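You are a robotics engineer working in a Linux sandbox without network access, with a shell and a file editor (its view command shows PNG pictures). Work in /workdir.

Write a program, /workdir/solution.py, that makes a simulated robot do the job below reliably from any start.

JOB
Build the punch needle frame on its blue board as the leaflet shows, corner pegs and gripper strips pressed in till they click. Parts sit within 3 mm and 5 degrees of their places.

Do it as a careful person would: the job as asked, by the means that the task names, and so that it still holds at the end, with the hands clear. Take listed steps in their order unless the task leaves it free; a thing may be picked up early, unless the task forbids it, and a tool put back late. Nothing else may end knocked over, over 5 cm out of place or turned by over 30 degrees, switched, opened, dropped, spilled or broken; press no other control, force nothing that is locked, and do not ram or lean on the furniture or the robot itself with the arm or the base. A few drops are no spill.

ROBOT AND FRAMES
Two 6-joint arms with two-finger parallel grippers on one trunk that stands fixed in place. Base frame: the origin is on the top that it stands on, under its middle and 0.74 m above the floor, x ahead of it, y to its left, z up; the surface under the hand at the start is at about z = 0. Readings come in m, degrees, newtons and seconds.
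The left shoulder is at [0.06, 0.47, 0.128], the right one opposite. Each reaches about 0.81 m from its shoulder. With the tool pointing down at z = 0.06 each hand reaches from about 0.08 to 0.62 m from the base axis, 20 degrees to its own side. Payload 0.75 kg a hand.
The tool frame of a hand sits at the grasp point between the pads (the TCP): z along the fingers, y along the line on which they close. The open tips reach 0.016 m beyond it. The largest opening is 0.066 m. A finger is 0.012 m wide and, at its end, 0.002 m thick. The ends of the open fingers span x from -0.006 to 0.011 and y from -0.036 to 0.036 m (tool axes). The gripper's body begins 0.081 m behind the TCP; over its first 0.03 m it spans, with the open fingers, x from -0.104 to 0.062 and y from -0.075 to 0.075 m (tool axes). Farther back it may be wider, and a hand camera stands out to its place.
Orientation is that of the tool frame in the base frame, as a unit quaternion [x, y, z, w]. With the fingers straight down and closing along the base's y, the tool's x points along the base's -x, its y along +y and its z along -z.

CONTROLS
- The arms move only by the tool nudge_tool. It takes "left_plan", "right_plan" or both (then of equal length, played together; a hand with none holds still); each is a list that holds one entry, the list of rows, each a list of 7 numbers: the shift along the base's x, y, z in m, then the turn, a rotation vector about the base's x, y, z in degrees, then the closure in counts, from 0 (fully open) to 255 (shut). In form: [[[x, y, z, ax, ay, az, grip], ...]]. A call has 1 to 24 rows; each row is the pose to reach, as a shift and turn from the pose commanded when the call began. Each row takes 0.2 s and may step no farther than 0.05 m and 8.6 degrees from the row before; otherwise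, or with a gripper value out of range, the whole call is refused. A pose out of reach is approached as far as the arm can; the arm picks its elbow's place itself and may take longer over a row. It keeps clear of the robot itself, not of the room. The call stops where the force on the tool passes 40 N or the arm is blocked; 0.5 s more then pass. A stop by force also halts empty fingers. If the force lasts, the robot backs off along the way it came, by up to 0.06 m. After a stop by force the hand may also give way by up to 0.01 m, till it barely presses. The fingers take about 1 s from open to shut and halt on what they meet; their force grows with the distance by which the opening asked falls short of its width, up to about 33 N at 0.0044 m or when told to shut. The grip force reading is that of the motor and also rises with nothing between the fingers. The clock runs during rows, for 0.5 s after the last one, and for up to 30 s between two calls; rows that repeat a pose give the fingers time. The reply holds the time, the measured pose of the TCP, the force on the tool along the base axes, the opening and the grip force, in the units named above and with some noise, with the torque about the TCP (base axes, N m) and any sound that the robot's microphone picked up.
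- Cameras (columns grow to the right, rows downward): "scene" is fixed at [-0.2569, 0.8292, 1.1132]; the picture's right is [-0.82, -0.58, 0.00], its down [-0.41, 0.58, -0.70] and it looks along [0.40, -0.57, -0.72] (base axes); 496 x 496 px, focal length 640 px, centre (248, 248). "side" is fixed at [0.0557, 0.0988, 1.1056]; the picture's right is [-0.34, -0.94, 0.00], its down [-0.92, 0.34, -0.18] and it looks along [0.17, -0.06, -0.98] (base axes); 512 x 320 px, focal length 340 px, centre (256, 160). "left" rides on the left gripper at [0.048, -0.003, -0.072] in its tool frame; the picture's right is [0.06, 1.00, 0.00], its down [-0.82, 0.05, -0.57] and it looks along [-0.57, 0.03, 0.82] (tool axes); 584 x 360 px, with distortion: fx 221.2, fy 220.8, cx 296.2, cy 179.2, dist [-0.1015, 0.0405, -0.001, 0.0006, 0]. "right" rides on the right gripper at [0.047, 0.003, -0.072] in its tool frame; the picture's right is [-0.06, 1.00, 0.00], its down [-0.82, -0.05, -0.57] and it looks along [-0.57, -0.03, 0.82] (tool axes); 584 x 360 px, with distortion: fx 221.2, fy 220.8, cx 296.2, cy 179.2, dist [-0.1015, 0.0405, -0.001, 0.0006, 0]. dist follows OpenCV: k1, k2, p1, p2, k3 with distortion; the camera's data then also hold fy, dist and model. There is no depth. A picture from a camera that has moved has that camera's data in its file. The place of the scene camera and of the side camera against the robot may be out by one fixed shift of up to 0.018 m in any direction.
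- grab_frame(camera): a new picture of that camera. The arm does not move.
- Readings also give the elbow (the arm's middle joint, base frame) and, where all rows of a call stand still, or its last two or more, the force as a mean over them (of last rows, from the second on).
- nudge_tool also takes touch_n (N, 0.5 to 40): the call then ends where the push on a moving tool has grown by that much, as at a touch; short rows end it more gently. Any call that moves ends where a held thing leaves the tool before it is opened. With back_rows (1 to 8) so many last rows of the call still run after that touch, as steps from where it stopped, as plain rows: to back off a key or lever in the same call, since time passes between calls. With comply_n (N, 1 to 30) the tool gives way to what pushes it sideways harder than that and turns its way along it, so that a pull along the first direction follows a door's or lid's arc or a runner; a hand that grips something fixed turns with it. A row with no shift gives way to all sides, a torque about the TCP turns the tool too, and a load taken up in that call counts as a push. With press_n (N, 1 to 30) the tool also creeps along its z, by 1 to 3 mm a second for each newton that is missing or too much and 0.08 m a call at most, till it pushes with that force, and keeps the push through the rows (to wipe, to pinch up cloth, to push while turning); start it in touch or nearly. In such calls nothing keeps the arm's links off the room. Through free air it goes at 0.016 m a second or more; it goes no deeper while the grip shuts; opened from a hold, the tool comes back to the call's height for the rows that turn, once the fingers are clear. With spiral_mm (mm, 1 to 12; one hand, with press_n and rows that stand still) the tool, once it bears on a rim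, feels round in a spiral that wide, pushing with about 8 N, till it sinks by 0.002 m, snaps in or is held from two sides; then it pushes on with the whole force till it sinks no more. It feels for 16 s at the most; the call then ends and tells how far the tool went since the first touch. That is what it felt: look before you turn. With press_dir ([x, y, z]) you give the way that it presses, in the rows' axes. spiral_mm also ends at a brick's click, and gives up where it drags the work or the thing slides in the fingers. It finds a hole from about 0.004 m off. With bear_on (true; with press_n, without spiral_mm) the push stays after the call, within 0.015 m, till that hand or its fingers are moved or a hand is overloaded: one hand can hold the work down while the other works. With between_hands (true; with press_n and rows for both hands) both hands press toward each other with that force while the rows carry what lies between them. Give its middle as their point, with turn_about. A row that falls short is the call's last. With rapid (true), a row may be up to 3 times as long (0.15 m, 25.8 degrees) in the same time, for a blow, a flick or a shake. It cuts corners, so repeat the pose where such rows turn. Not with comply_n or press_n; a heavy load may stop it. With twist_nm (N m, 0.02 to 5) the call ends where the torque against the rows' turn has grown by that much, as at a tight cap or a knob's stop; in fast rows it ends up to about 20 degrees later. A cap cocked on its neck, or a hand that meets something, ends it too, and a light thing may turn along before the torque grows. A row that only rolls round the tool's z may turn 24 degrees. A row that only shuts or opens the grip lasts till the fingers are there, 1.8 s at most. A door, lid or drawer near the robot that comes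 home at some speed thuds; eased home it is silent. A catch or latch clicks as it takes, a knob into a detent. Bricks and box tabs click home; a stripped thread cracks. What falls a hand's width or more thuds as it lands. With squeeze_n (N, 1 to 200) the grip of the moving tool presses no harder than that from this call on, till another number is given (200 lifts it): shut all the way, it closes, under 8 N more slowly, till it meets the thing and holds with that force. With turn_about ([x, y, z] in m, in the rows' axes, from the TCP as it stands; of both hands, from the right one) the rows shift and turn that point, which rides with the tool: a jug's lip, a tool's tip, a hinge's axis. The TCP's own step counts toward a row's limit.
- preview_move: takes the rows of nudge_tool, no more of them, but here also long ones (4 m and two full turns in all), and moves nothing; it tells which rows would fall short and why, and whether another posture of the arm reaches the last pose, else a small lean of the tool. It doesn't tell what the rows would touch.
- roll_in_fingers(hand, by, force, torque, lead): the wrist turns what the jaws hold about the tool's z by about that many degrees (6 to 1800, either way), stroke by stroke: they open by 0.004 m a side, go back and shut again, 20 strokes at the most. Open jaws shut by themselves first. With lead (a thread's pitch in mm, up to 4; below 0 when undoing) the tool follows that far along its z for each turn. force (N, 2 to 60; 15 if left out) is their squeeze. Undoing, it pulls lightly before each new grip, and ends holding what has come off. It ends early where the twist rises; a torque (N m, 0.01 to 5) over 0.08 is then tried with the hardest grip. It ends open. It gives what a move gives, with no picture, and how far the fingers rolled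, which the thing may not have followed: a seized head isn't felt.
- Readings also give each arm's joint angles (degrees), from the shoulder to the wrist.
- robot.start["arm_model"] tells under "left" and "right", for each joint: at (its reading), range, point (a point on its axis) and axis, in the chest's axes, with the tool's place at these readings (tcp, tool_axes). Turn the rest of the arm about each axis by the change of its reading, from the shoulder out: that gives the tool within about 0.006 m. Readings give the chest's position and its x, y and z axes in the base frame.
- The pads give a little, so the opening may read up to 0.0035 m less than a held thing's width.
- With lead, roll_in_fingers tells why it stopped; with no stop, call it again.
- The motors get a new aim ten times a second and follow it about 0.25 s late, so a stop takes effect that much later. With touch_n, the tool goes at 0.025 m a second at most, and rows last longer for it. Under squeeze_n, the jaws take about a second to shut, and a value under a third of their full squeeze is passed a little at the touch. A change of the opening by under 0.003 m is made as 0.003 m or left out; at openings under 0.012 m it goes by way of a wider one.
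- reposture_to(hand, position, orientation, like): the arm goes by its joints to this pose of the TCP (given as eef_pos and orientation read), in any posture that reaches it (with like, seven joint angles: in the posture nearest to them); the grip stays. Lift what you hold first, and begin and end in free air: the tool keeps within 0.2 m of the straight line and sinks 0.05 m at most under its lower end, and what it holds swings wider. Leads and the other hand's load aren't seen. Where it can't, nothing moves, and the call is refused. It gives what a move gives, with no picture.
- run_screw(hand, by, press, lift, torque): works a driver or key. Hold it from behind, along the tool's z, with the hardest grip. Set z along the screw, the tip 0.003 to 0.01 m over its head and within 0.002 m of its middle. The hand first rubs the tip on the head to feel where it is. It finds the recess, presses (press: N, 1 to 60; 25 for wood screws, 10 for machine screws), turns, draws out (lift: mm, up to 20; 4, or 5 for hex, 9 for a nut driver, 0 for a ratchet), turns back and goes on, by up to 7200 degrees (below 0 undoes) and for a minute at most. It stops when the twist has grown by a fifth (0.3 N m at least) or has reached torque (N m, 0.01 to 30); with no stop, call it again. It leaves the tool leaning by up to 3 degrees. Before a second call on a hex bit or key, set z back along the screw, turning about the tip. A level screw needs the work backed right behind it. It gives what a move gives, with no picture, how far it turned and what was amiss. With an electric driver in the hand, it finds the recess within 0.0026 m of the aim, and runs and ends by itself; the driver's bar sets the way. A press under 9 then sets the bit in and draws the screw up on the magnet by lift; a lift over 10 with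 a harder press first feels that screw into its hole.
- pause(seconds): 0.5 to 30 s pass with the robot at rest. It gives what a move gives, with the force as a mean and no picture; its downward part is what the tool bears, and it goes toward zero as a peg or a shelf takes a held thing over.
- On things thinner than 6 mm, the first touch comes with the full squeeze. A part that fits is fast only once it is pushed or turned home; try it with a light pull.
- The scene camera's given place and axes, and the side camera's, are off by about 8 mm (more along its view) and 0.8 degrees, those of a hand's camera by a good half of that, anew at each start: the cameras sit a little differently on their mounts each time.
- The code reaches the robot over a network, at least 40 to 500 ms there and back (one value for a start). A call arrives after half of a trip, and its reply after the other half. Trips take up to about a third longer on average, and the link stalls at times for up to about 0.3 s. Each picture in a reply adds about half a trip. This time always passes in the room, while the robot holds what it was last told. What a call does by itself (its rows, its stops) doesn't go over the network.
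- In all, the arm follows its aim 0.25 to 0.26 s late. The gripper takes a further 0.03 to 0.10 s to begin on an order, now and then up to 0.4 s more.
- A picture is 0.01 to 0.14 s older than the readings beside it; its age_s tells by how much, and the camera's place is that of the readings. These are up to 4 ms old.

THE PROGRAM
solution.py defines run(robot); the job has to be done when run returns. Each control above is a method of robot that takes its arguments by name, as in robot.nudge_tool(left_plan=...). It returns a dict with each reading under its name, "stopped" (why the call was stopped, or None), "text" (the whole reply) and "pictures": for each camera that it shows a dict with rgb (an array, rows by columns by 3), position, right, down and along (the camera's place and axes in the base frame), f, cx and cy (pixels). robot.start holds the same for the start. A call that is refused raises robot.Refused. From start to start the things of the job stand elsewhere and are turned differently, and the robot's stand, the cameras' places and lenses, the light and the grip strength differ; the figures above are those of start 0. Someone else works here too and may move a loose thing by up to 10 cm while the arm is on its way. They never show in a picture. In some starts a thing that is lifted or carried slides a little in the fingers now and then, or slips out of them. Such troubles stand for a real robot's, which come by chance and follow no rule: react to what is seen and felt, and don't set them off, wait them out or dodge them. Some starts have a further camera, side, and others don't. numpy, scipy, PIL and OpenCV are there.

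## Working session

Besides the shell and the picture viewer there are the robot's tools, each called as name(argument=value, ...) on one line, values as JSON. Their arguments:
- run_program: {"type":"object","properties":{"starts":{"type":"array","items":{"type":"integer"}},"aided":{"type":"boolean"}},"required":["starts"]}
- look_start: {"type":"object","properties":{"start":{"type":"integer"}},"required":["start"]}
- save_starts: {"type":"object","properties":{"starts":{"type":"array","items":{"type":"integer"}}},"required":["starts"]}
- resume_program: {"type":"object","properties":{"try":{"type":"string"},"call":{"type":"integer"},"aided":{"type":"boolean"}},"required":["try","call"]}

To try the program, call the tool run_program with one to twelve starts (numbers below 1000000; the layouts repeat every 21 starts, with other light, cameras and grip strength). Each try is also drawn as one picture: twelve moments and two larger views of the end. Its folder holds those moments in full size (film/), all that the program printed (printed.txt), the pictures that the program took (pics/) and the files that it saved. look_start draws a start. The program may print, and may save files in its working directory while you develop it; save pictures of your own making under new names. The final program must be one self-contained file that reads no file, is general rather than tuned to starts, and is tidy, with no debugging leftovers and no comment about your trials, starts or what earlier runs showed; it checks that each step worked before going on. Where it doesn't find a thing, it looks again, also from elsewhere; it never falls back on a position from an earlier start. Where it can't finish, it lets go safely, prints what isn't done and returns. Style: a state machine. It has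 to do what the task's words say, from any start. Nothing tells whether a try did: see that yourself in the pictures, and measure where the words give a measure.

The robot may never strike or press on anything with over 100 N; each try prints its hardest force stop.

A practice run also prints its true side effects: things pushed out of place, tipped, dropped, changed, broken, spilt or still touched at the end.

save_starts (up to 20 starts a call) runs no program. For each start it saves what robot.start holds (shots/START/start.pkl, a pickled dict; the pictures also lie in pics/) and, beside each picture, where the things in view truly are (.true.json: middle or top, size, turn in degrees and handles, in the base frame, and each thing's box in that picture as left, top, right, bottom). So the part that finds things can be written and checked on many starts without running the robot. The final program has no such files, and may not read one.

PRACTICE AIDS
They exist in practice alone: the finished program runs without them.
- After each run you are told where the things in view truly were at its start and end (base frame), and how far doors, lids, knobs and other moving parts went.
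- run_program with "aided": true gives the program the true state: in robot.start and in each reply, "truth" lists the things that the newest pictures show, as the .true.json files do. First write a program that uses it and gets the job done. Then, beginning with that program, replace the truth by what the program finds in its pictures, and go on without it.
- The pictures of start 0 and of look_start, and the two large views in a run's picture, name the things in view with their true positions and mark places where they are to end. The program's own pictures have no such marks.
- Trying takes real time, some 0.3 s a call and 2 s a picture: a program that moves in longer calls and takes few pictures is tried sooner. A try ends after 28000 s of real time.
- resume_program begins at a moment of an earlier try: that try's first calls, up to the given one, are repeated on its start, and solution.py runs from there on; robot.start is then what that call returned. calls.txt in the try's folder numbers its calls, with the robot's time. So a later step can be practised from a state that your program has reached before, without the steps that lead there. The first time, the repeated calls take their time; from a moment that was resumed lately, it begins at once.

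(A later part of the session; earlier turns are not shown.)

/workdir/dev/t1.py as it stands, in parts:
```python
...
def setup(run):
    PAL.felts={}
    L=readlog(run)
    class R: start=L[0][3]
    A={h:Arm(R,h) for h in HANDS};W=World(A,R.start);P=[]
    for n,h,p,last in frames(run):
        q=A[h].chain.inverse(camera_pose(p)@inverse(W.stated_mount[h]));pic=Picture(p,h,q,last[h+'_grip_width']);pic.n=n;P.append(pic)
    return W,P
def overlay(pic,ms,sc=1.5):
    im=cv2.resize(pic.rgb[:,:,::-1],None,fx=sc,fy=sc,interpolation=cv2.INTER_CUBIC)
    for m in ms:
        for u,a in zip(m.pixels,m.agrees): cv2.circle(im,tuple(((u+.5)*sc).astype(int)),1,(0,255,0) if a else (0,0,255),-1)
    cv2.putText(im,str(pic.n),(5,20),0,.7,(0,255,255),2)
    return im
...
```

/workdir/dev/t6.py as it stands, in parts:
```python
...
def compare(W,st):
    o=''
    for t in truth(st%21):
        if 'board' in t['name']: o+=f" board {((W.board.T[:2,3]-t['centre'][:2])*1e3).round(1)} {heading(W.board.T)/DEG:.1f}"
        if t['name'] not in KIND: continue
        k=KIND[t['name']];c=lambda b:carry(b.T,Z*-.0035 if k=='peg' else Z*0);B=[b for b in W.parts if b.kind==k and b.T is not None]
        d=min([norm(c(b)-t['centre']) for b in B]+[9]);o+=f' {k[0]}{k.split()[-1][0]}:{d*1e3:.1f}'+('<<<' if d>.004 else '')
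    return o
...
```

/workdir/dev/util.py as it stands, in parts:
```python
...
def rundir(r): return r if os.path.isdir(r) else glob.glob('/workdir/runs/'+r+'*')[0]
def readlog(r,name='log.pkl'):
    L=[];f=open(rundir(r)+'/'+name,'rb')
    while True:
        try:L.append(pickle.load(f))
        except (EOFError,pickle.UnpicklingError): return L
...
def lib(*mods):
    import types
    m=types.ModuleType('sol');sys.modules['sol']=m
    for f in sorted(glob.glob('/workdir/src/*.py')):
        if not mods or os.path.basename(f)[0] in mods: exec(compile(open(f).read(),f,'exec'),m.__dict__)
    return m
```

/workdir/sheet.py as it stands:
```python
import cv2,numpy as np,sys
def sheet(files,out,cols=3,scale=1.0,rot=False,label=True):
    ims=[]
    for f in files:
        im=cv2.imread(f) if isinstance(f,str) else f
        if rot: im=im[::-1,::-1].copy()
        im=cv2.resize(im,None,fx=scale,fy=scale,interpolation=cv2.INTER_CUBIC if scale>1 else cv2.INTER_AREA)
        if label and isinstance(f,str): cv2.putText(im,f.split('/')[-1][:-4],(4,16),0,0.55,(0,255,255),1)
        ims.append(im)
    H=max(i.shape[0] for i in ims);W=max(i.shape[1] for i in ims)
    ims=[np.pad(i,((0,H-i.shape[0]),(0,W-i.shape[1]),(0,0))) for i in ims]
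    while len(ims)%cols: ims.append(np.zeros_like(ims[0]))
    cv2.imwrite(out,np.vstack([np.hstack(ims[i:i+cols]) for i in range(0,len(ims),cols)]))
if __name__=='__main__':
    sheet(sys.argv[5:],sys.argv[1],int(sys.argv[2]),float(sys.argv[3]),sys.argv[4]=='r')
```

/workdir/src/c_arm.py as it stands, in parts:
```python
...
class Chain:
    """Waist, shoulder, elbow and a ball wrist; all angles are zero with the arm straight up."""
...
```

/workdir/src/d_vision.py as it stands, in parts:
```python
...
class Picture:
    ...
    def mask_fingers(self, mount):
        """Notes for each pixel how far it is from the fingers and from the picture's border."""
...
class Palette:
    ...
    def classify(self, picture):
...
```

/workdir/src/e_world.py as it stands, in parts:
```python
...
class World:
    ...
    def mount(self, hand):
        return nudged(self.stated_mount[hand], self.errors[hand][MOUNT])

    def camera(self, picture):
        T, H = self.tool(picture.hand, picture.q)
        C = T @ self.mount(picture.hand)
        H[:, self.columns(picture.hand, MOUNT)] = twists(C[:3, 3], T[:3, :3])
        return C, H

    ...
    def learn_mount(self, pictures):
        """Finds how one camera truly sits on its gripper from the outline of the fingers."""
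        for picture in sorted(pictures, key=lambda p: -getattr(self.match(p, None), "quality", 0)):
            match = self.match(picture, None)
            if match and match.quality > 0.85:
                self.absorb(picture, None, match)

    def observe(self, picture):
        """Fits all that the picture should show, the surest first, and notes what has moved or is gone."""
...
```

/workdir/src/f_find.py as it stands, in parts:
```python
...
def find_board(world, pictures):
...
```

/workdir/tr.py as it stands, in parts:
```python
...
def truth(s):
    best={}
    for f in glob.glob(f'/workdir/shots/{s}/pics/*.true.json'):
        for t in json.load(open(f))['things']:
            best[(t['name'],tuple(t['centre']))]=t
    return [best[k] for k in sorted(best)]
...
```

```bash
cd /workdir; cat build.sh dev/log.py dev/e_survey.py dev/util.py dev/t1.py dev/t6.py tr.py
```

```text
#!/bin/bash
# build.sh files... -> solution.py
cd /workdir; cat "$@" > solution.py; python3 -c "import ast;ast.parse(open('solution.py').read())" && wc -l solution.py

# ---- dev only
import pickle, time, os, sys
class LogRobot:
    def __init__(s, robot):
        s.r=robot; s.start=robot.start; s.Refused=robot.Refused; s.n=0; s.f=open('log.pkl','wb'); s.put('start',{},robot.start)
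    def put(s,name,kw,r):
        r=dict(r)
        if r.get('pictures'): r['pictures']={k:{a:b for a,b in p.items() if a!='rgb'} for k,p in r['pictures'].items()}
        pickle.dump((s.n,name,kw,r),s.f); s.f.flush()
    def __getattr__(s,name):
        def f(**kw):
            s.n+=1
            r=getattr(s.r,name)(**kw); s.put(name,kw,r)
            for p in (r.get('pictures') or {}).values(): p['n']=s.n
            return r
        return f
def view(target,yaw,dist,slant=0):
    sight=np.array([-np.sin(16*DEG),0,np.cos(16*DEG)])
    R=turn(Z*yaw)@turn(Y*(16*DEG-slant))@DOWN
    return pose(np.array(target)-R@(sight*dist+[.047,0,-.071]),R)
def run(robot):
    sys.path.insert(0,'/workdir')
    from tr import truth
    st=int(os.getcwd().split('start')[-1]); TR=truth(st%21)
    robot=LogRobot(robot)
    A={h:Arm(robot,h) for h in('left','right')}
    def shot(a,T):
        if a.chain.margin(T)<0: print('unreach',a.name,T[:3,3].round(2),(a.chain.inverse(T)/DEG).round()); return False
        z=max(a.T[2,3],T[2,3]); way=[T] if abs(a.T[2,3]-T[2,3])<.05 else [pose([*a.T[:2,3],z],a.T[:3,:3]),T] if T[2,3]>a.T[2,3] else [pose([*T[:2,3],z],T[:3,:3]),T]
        if not a.travel(way): print('stopped',a.reply['stopped'])
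        a.rest(); robot.grab_frame(camera=a.name); return True
    A['right'].travel([pose([.3,-.36,.22],pointing(0))])
    for h,s in(('left',1),('right',-1)):
        a=A[h]
        for x,y,yaw,sl in((.28,.02,-90,15),(.28,.16,-90,0),(.3,.3,-90,0),(.3,.44,-90,0),(.42,.36,0,0),(.38,.1,0,10),(.2,.14,0,0),(.09,.17,0,-10)):
            shot(a,view((x,y*s,0),yaw*s*DEG,.32,sl*DEG))
        for t in TR:
            c=np.array(t['centre'])
            if not any(k in t['name'] for k in('bar','strip','peg')) or (c[1]>.02)!=(h=='left'): continue
            for yaw in (t.get('yaw',0)+np.array([0,180,90,-90])):
                T=view(c,yaw*DEG,.14 if 'peg' in t['name'] else .17)
                if a.chain.margin(T)>0 and abs(a.chain.inverse(T)[5])<2.2 and norm(T[:2,3])>.16: shot(a,T);break
        T=pose([.3,.3*s,.2],pointing(-s*45*DEG));shot(a,T)
        for w in(.03,.012): a.set_opening(w);a.rest();robot.grab_frame(camera=h)
import sys,pickle,cv2,numpy as np,glob,os
sys.path.insert(0,'/workdir')
from sheet import sheet
from tr import truth
np.set_printoptions(suppress=True,precision=3,linewidth=200)
def rundir(r): return r if os.path.isdir(r) else glob.glob('/workdir/runs/'+r+'*')[0]
def readlog(r,name='log.pkl'):
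    L=[];f=open(rundir(r)+'/'+name,'rb')
    while True:
        try:L.append(pickle.load(f))
        except (EOFError,pickle.UnpicklingError): return L
def frames(r):
    """(n, hand, picture dict, last reading)"""
    d=rundir(r);last=None;out=[];F=iter(sorted((f for f in glob.glob(d+'/pics/*.png') if not os.path.basename(f).startswith('000_')),key=lambda f:int(os.path.basename(f).split('_')[0])))
    for n,name,kw,rep in readlog(r):
        if 'left_eef_pos' in rep:last=rep
        if name in('grab_frame','start'):
            for h,p in rep['pictures'].items():
                f=next(F) if n else f'{d}/pics/000_{h}.png'
                if h in('left','right'): out.append((n,h,dict(p,n=n,rgb=cv2.imread(f)[:,:,::-1].copy()),last))
    return out
def lib(*mods):
    import types
    m=types.ModuleType('sol');sys.modules['sol']=m
    for f in sorted(glob.glob('/workdir/src/*.py')):
        if not mods or os.path.basename(f)[0] in mods: exec(compile(open(f).read(),f,'exec'),m.__dict__)
    return m
from util import *
import time
S=lib('a','b','c','d','e');globals().update({k:v for k,v in vars(S).items() if not k.startswith('__')})
KIND={'long frame bar':'long bar','short frame bar':'short bar','long gripper strip':'long strip','short gripper strip':'short strip'}
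PAL=Palette()
def classify(p,_): PAL.classify(p);return p.chances
def setup(run):
    PAL.felts={}
    L=readlog(run)
    class R: start=L[0][3]
    A={h:Arm(R,h) for h in HANDS};W=World(A,R.start);P=[]
    for n,h,p,last in frames(run):
        q=A[h].chain.inverse(camera_pose(p)@inverse(W.stated_mount[h]));pic=Picture(p,h,q,last[h+'_grip_width']);pic.n=n;P.append(pic)
    return W,P
def overlay(pic,ms,sc=1.5):
    im=cv2.resize(pic.rgb[:,:,::-1],None,fx=sc,fy=sc,interpolation=cv2.INTER_CUBIC)
    for m in ms:
        for u,a in zip(m.pixels,m.agrees): cv2.circle(im,tuple(((u+.5)*sc).astype(int)),1,(0,255,0) if a else (0,0,255),-1)
    cv2.putText(im,str(pic.n),(5,20),0,.7,(0,255,255),2)
    return im
if __name__=='__main__':
  for run in sys.argv[1:]:
    W,P=setup(run);st=int(rundir(run).split('start')[-1]);t0=time.time()
    for t in truth(st%21):
        if 'board' in t['name']: W.put(W.board,flat(*t['centre'][:2],0,0),six((.001,.001,0),(0,0,.003)))
        elif t['name'] in KIND:
            b=next(b for b in W.parts if b.kind==KIND[t['name']] and b.T is None)
            W.put(b,flat(*t['centre'],t['yaw']*DEG)@pose((0,0,-.001 if 'strip' in b.kind else 0)),six(.001,(.05,.05,.01) if t.get('tilt',0)>1 else .01))
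    ims=[]
    for pic in P:
        pic.chances=classify(pic,None);W.follow_arm(pic.hand,pic.q);ms=[];s=''
        for b in [None]+[b for b in W.bodies if b.T is not None]:
            if b is W.board: pic.mask_fingers(W.mount(pic.hand))
            m=W.match(pic,b)
            if m is None: continue
            ms.append(m);s+=f' {b.kind[:1]+b.kind[-3:-2] if b else "F"}:{m.edges:.2f}/{m.fill:.1f}'
            if m.edges>(.85 if b is None else .7): W.absorb(pic,b,m)
        if len(sys.argv)==2: print(pic.n,pic.hand[0],s)
        ims.append(overlay(pic,ms))
    print(run,round(time.time()-t0,1))
    for h in HANDS: e=W.errors[h]*1e3;print(h[0],*[e[k].round(1) for k in(OFFSET,SAG,BASE,TOOL,MOUNT)])
  sheet([ims[i] for i in(0,2,11,25)],'/workdir/v/a.png',2)
from t1 import *
S=lib('a','b','c','d','e','f');globals().update({k:v for k,v in vars(S).items() if not k.startswith('__')})
import t1;t1.__dict__.update({k:v for k,v in vars(S).items() if not k.startswith('__')})
from t2 import RUNS
KIND['corner peg']='peg'
def boot(run):
    W,P=setup(run);V=[]
    for h in HANDS:
        v=[p for p in P if p.hand==h][:9];V+=v
        for p in v: classify(p,0)
        W.learn_mount(v)
    for p in V: p.mask_fingers(W.mount(p.hand));p.camera=W.camera(p)[0]
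    find_board(W,V)
    for p in V: W.observe(p)
    for p in V: W.observe(p)
    find_parts(W,V)
    for p in V: W.observe(p)
    return W,P,V
def compare(W,st):
    o=''
    for t in truth(st%21):
        if 'board' in t['name']: o+=f" board {((W.board.T[:2,3]-t['centre'][:2])*1e3).round(1)} {heading(W.board.T)/DEG:.1f}"
        if t['name'] not in KIND: continue
        k=KIND[t['name']];c=lambda b:carry(b.T,Z*-.0035 if k=='peg' else Z*0);B=[b for b in W.parts if b.kind==k and b.T is not None]
        d=min([norm(c(b)-t['centre']) for b in B]+[9]);o+=f' {k[0]}{k.split()[-1][0]}:{d*1e3:.1f}'+('<<<' if d>.004 else '')
    return o
if __name__=='__main__':
  for run in sys.argv[1:] or RUNS:
    t0=time.time();W,P,V=boot(run);st=int(rundir(run).split('start')[-1]);print(run[-2:],round(time.time()-t0),compare(W,st),[b.missed for b in W.bodies if b.missed])
    for p in P:
        if p not in V: classify(p,0);W.observe(p)
    print('     ',compare(W,st),[b.missed for b in W.bodies if b.missed],flush=True)
    for p in P: p.chances=None;p.tone=None
    pickle.dump((W,P),open(f'/tmp/solved_{run}.pkl','wb'))
import json,glob,sys
def truth(s):
    best={}
    for f in glob.glob(f'/workdir/shots/{s}/pics/*.true.json'):
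        for t in json.load(open(f))['things']:
            best[(t['name'],tuple(t['centre']))]=t
    return [best[k] for k in sorted(best)]
if __name__=='__main__':
  for s in sys.argv[1:]:
    print('--',s)
    for t in truth(s):
        if 'napkin' in t['name']: continue
        print('  ',t['name'][:22].ljust(22),t['centre'],t.get('yaw'),t.get('tilt'),t.get('foot_top_z'), t.get('size') if not any(w in t['name'] for w in ['bar','strip','peg']) else '')
```

View /workdir/start0/pics/000_scene.png

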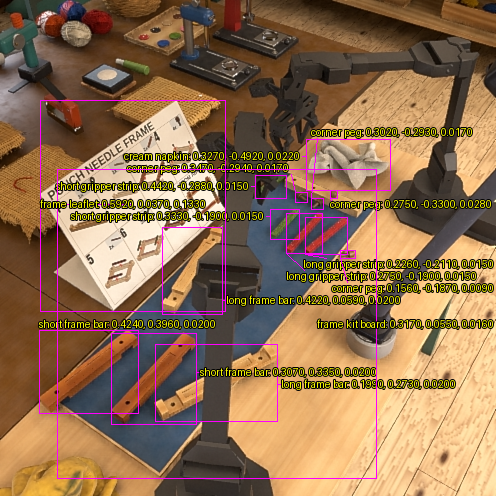

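```bash
cd /workdir; export OMP_NUM_THREADS=1; cat > dev/layouts.py <<'E'
from util import *
ims=[]
for s in range(21):
    im=np.full((330,720,3),255,np.uint8)
    P=lambda x,y:(int(360-y*560),int(330-(x-.0)*560))
    for t in sorted(truth(s),key=lambda t:'board' not in t['name']):
        n=t['name'];c=t['centre'];yaw=np.radians(t.get('yaw',0) or 0)
        if 'board' in n: h=(.145,.43);col=(240,210,180);yaw=0
        elif 'long frame' in n:h=(.13,.015);col=(60,190,230)
        elif 'short frame' in n:h=(.11,.015);col=(20,110,220)
        elif 'long grip' in n:h=(.075,.007);col=(0,0,255)
        elif 'short grip' in n:h=(.055,.007);col=(0,170,0)
        elif 'peg' in n:h=(.017,.008);col=(0,0,0)
        else: continue
        R=np.array([[np.cos(yaw),-np.sin(yaw)],[np.sin(yaw),np.cos(yaw)]])
        pts=[P(*(c[:2]+R@(np.array(h)*k))) for k in((1,1),(1,-1),(-1,-1),(-1,1))]
        cv2.fillPoly(im,[np.array(pts)],col)
        if 'board' in n: cv2.rectangle(im,P(c[0]-.12,c[1]-.37),P(c[0]+.094,c[1]-.4),(100,100,100),1)
    for y in(.47,-.47): cv2.circle(im,P(.06,y),int(.58*560),(200,200,200),1);cv2.circle(im,P(.06,y),56,(200,200,200),1)
    cv2.putText(im,str(s),(340,320),0,1,(0,0,0),2)
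    ims.append(cv2.resize(im,None,fx=.7,fy=.7,interpolation=cv2.INTER_AREA))
sheet(ims,'/workdir/v/a.png',3)
E
cd dev; python3 layouts.py; python3 ../tr.py 0 3
```

```text
-- 0
   corner peg             [0.156, -0.187, 0.009] 137.0 90 [-0.001, 0.02] 
   corner peg             [0.275, -0.33, 0.028] -90.0 0 [0.01, 0.045] 
   corner peg             [0.302, -0.293, 0.017] 84.0 90 [0.008, 0.026] 
   corner peg             [0.347, -0.294, 0.017] 165.0 90 [0.008, 0.026] 
   frame kit board        [0.317, 0.055, 0.016] -90.0 0 [0.0, 0.031] [0.86, 0.29, 0.031]
   frame leaflet          [0.592, 0.037, 0.133] -92.0 0 [0.0, 0.265] [0.42, 0.193, 0.265]
   long frame bar         [0.199, 0.273, 0.02] 66.0 0 [0.008, 0.032] 
   long frame bar         [0.422, 0.059, 0.02] -78.0 0 [0.008, 0.032] 
   long gripper strip     [0.226, -0.211, 0.015] 81.0 0 [0.008, 0.022] 
   long gripper strip     [0.275, -0.19, 0.015] -90.0 0 [0.008, 0.022] 
   short frame bar        [0.307, 0.335, 0.02] -90.0 0 [0.008, 0.032] 
   short frame bar        [0.424, 0.396, 0.02] -98.0 0 [0.008, 0.032] 
   short gripper strip    [0.333, -0.19, 0.015] -90.0 0 [0.008, 0.022] 
   short gripper strip    [0.442, -0.288, 0.015] 76.0 0 [0.008, 0.022] 
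-- 3
   corner peg             [0.181, -0.343, 0.017] 93.0 90 [0.006, 0.028] 
   corner peg             [0.248, -0.345, 0.017] 143.0 90 [0.006, 0.028] 
   corner peg             [0.37, -0.34, 0.017] 142.0 90 [0.006, 0.028] 
   corner peg             [0.413, -0.333, 0.017] 71.0 90 [0.006, 0.028] 
   frame kit board        [0.317, 0.005, 0.016] -90.0 0 [0.0, 0.031] [0.86, 0.29, 0.031]
   frame leaflet          [0.603, -0.047, 0.133] -95.0 0 [0.0, 0.265] [0.42, 0.193, 0.265]
   long frame bar         [0.217, 0.239, 0.02] -91.0 0 [0.008, 0.032] 
   long frame bar         [0.361, 0.038, 0.02] -115.0 0 [0.008, 0.032] 
   long gripper strip     [0.171, -0.265, 0.015] -10.0 6 [0.0, 0.03] 
   long gripper strip     [0.275, -0.24, 0.015] -90.0 0 [0.008, 0.022] 
   short frame bar        [0.307, 0.285, 0.02] -90.0 0 [0.008, 0.032] 
   short frame bar        [0.38, 0.312, 0.02] -78.0 0 [0.008, 0.032] 
   short gripper strip    [0.325, -0.3, 0.015] 96.0 0 [0.008, 0.022] 
   short gripper strip    [0.372, -0.24, 0.015] -89.0 0 [0.008, 0.022] 
```

View /workdir/v/a.png

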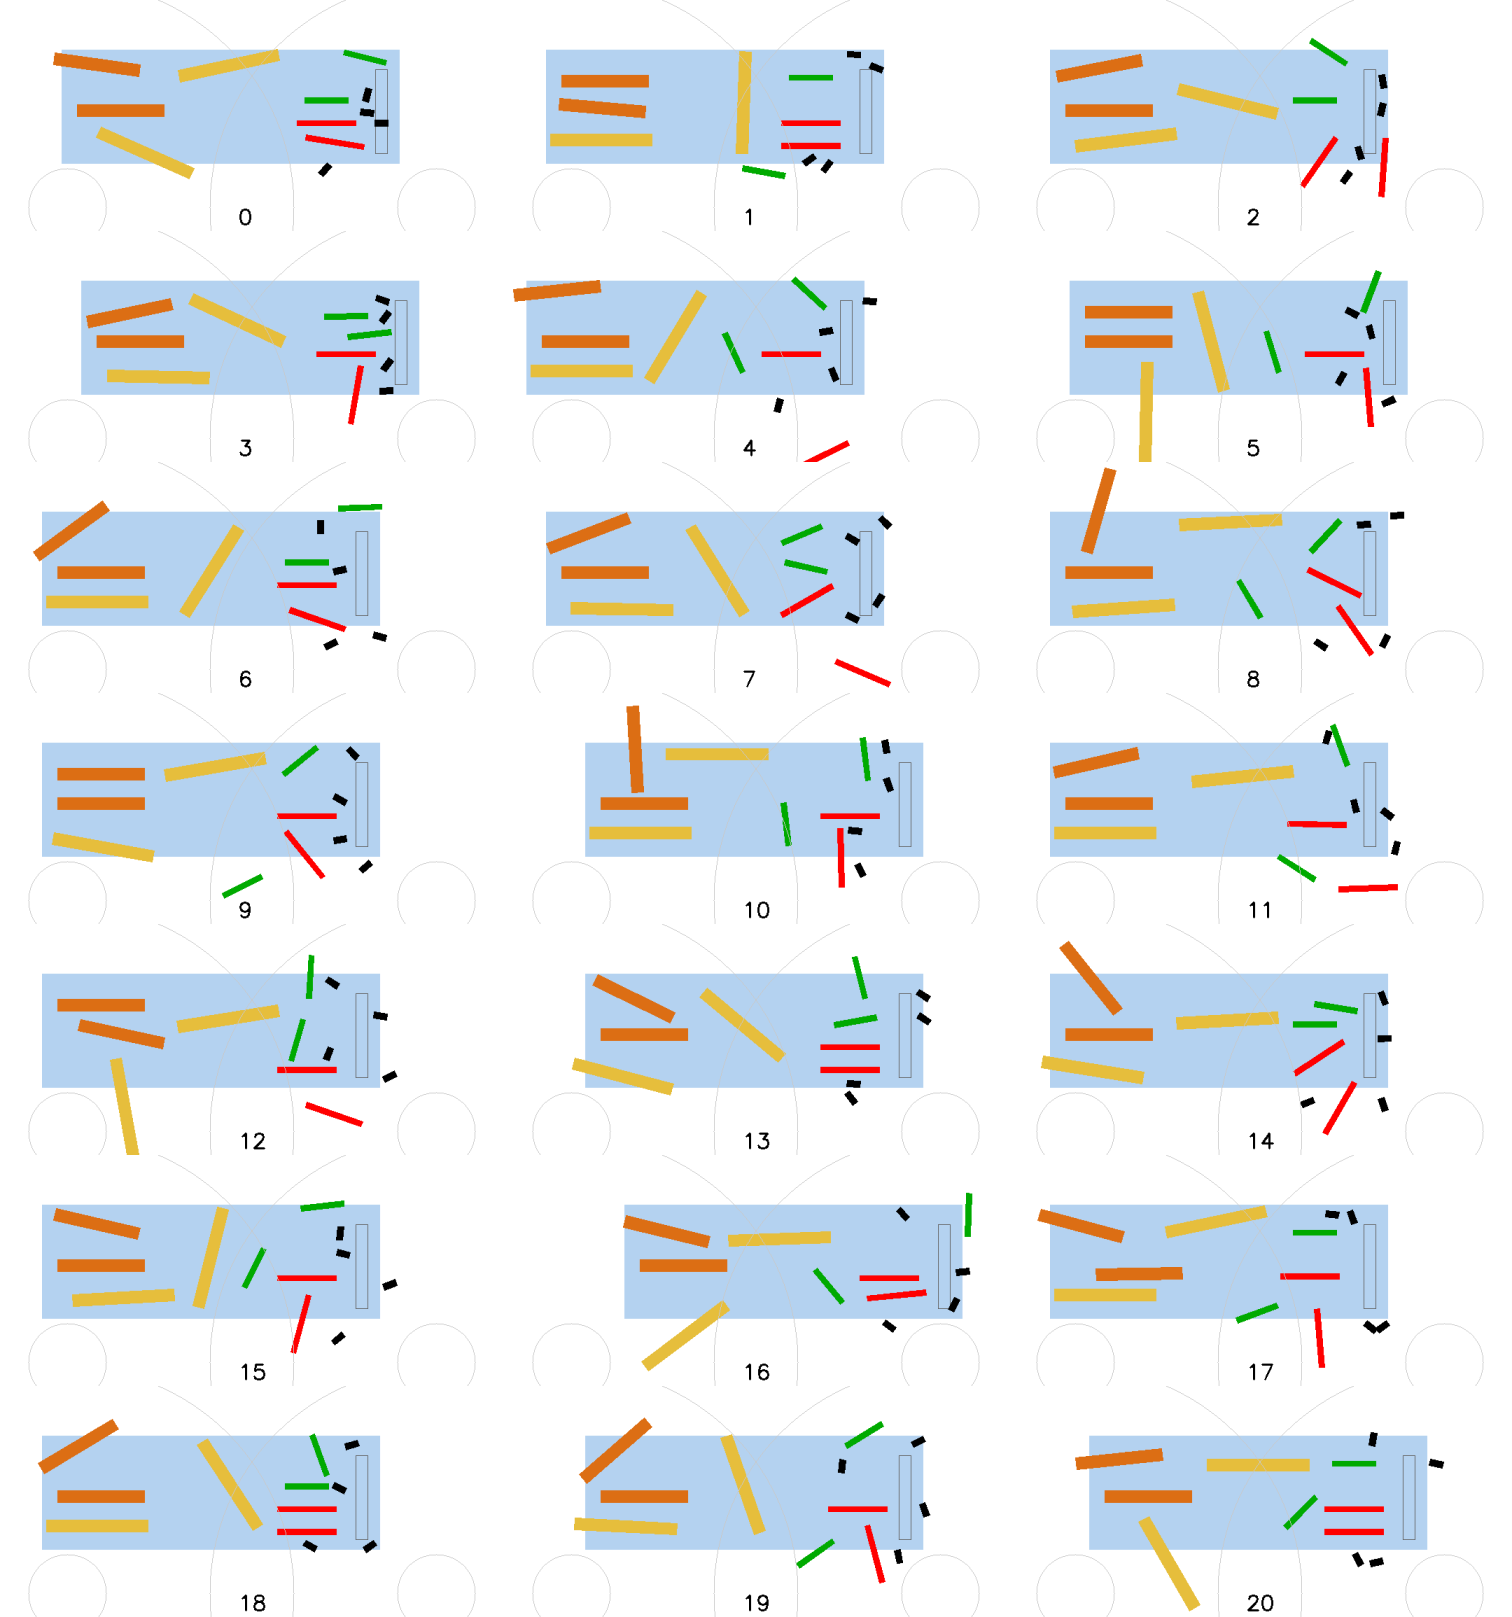

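```bash
cd /workdir/dev; export OMP_NUM_THREADS=1; cat > t7.py <<'E'
from t6 import *
run=sys.argv[1]
W,P=setup(run);V=[];st=int(rundir(run).split('start')[-1])
for h in HANDS:
    v=[p for p in P if p.hand==h][:9];V+=v
    for p in v: classify(p,0)
    W.learn_mount(v)
for p in V: p.mask_fingers(W.mount(p.hand));p.camera=W.camera(p)[0]
find_board(W,V);print(compare(W,st)[:30]);ims=[]
for p in V:
    W.observe(p);m=p.matches.get(W.board)
    print(p.n,p.hand,m and (m.count,round(m.quality,2),m.step*1e3),compare(W,st)[:30]);ims.append(overlay(p,[m] if m else [],1))
sheet(ims[:9],'/workdir/v/a.png',3)
E
python3 t7.py 008_start50; python3 - <<'E'
import sys;sys.path.insert(0,'/workdir')
from tr import truth
for s in range(21):
    T=truth(s);b=[t for t in T if 'board' in t['name']][0]['centre']
    print(s,[(t['name'][:8],round(t['centre'][0],2),round(t['centre'][1]-b[1],2),t.get('yaw'),t['size']) for t in T if not any(k in t['name'] for k in('bar','strip','peg','board'))]) if s%4==0 else 0
E
```

```text
 pp:9000.0<<< pp:9000.0<<< pp:
0 left (53, np.float64(0.73), array([-34.898,  -6.727,  -0.826, -12.67 ,  40.602, 108.356]))  pp:9000.0<<< pp:9000.0<<< pp:
4 left (214, np.float64(0.35), array([ -3.043,  -5.334,   5.604, -10.841, -19.383,  -3.521]))  pp:9000.0<<< pp:9000.0<<< pp:
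7 left (232, np.float64(0.24), array([ -4.727,  -6.129,   7.901, -12.195,  -3.345,  -1.474]))  pp:9000.0<<< pp:9000.0<<< pp:
10 left (134, np.float64(0.24), array([-3.069,  0.85 , -2.746,  8.695,  4.251, -0.008]))  pp:9000.0<<< pp:9000.0<<< pp:
13 left (146, np.float64(0.41), array([-12.292,  14.065,   9.066, -40.487,   2.04 , -32.199]))  pp:9000.0<<< pp:9000.0<<< pp:
16 left (101, np.float64(0.58), array([ -8.542,  15.52 ,   2.277, -22.197,   7.767,  -8.953]))  pp:9000.0<<< pp:9000.0<<< pp:
19 left (96, np.float64(0.49), array([ -2.469,   3.394,   1.838, -18.682, -11.138,  -5.134]))  pp:9000.0<<< pp:9000.0<<< pp:
22 left (156, np.float64(0.37), array([ -0.159,  -3.815,   3.493, -12.685,  -1.738,   1.487]))  pp:9000.0<<< pp:9000.0<<< pp:
25 left (109, np.float64(0.28), array([ -5.101,  -0.4  ,   9.644, -30.854, -12.979,  -6.788]))  pp:9000.0<<< pp:9000.0<<< pp:
0 right (180, np.float64(0.88), array([ 20.535,   0.221, -13.5  , -31.087,  -8.327, -46.135]))  pp:9000.0<<< pp:9000.0<<< pp:
55 right (112, np.float64(0.91), array([ 4.032,  3.01 ,  1.451,  5.647, -3.633, -7.267]))  pp:9000.0<<< pp:9000.0<<< pp:
58 right (205, np.float64(0.9), array([ 0.123, -1.47 ,  1.502, -5.807, 12.706, -2.228]))  pp:9000.0<<< pp:9000.0<<< pp:
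61 right (266, np.float64(0.92), array([-1.471,  1.134,  0.162,  1.189,  6.635, -2.356]))  pp:9000.0<<< pp:9000.0<<< pp:
64 right (282, np.float64(0.96), array([ 1.298,  1.541,  2.992,  3.666, -1.292,  0.01 ]))  pp:9000.0<<< pp:9000.0<<< pp:
67 right (143, np.float64(0.98), array([ 2.946,  0.284,  1.678,  2.221, -4.715, -2.08 ]))  pp:9000.0<<< pp:9000.0<<< pp:
70 right (188, np.float64(0.94), array([-0.314, -0.261,  0.08 ,  1.119,  3.414,  1.773]))  pp:9000.0<<< pp:9000.0<<< pp:
73 right (245, np.float64(0.92), array([ 0.25 ,  1.435,  1.176,  3.511, -2.288,  0.138]))  pp:9000.0<<< pp:9000.0<<< pp:
76 right (277, np.float64(0.93), array([ 0.047, -0.401, -0.598,  0.946,  2.75 , -2.208]))  pp:9000.0<<< pp:9000.0<<< pp:Traceback (most recent call last):
  File "<stdin>", line 5, in <module>
KeyError: 'size'
```

View /workdir/v/a.png

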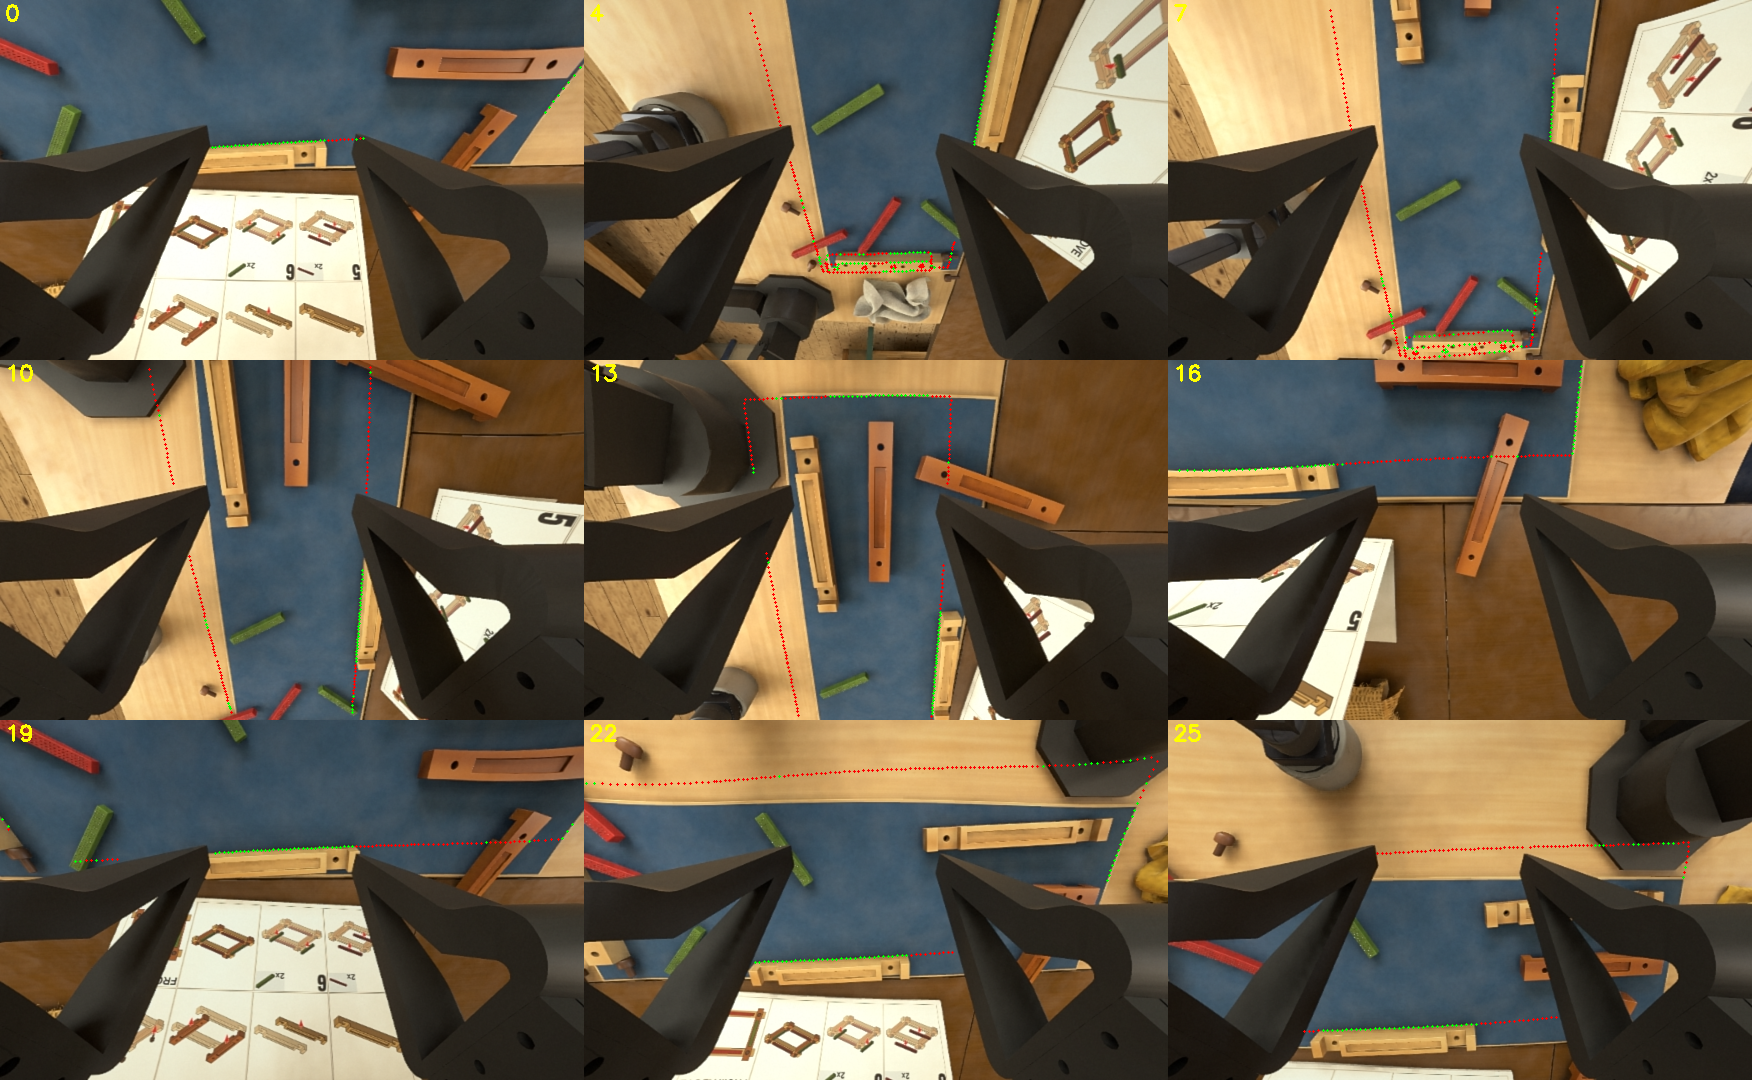

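```bash
cd /workdir; export OMP_NUM_THREADS=1; python3 - <<'E'
import sys;sys.path.insert(0,'/workdir')
from tr import truth
for s in range(21):
    T=truth(s);b=[t for t in T if 'board' in t['name']][0]['centre']
    if s%5==0: print(s,[(t['name'][-8:],round(t['centre'][0],2),round(t['centre'][1]-b[1],2),t.get('yaw'),t.get('size')) for t in T if not any(k in t['name'] for k in('bar','strip','peg','board'))])
E
cd dev; python3 - <<'E'
from util import *
L=readlog('008_start50');s=L[0][3]
print(s['arm_model']['left']['range'] if 'range' in s['arm_model']['left'] else s['arm_model']['left'].keys())
S=lib('a','b','c');c=S.Chain(s['arm_model']['left'],np.array(s['chest position']));print(c.upper,c.fore,c.hand)
for n,name,kw,r in L:
    if name=='nudge_tool' and kw.get('left_plan') and kw['left_plan'][0][0][6]>0: print(kw['left_plan'][0][0][6],r['left_grip_width'],r['left_finger_force'])
print(L[2][3].keys());print(L[2][3]['text'])
E
```

```text
0 [('m napkin', 0.33, -0.55, None, None), (' leaflet', 0.59, -0.02, -92.0, [0.42, 0.193, 0.265])]
5 [('m napkin', 0.33, -0.55, None, None), (' leaflet', 0.6, -0.04, -84.0, [0.42, 0.193, 0.265])]
10 [('m napkin', 0.33, -0.55, None, None), (' leaflet', 0.59, -0.03, -92.0, [0.42, 0.193, 0.265])]
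15 [('m napkin', 0.33, -0.55, None, None), (' leaflet', 0.59, -0.07, -90.0, [0.42, 0.193, 0.265])]
20 [('m napkin', 0.33, -0.55, None, None), (' leaflet', 0.62, -0.05, -85.0, [0.42, 0.193, 0.265])]
[[-175.0, 175.0], [-104.0, 70.0], [0.0, 0.0], [2.0, 178.0], [-175.0, 175.0], [-105.0, 126.0], [-175.0, 175.0]]
0.30591139239982545 0.3000044333005764 0.19981811729670565
139 0.0299 0.0
209 0.0119 0.0
dict_keys(['stopped', 'text', 't', 'left_eef_pos', 'left_orientation', 'left_ft_force', 'left_ft_torque', 'left_grip_width', 'left_finger_force', 'left_joint angles', 'left_elbow', 'right_eef_pos', 'right_orientation', 'right_ft_force', 'right_ft_torque', 'right_grip_width', 'right_finger_force', 'right_joint angles', 'right_elbow', "left joints allow a turn about the tool's z of", 'chest position', 'chest axes', 'pictures'])
t: 6.3
left_eef_pos: [0.2794, 0.057, 0.2343]
left_orientation: [0.708, 0.706, 0.001, -0.02]
left_ft_force: [-5.0, 8.8, -5.1]
left_ft_torque: [-0.18, -0.04, 0.02]
left_grip_width: 0.0659
left_finger_force: 0.0
left_joint angles: [61.8, 25.2, 0.0, 53.4, 0.5, 103.7, -28.3]
left_elbow: [0.1461, 0.31, 0.3739]
right_eef_pos: [0.2982, -0.361, 0.2226]
right_orientation: [0.002, 1.0, 0.004, 0.001]
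right_ft_force: [4.4, 1.9, 0.8]
right_ft_torque: [-0.01, -0.14, 0.0]
right_grip_width: 0.0659
right_finger_force: 0.0
right_joint angles: [24.4, -18.5, 0.0, 110.2, 0.4, 88.1, 24.5]
right_elbow: [0.025, -0.4861, 0.4309]
left joints allow a turn about the tool's z of: [140.0, -200.0]
chest position: [0.0001, -0.0002, 0.128]
chest axes: [[1.0, 0.0, 0.0], [0.0, 1.0, 0.0], [0.0, 0.0, 1.0]]
```

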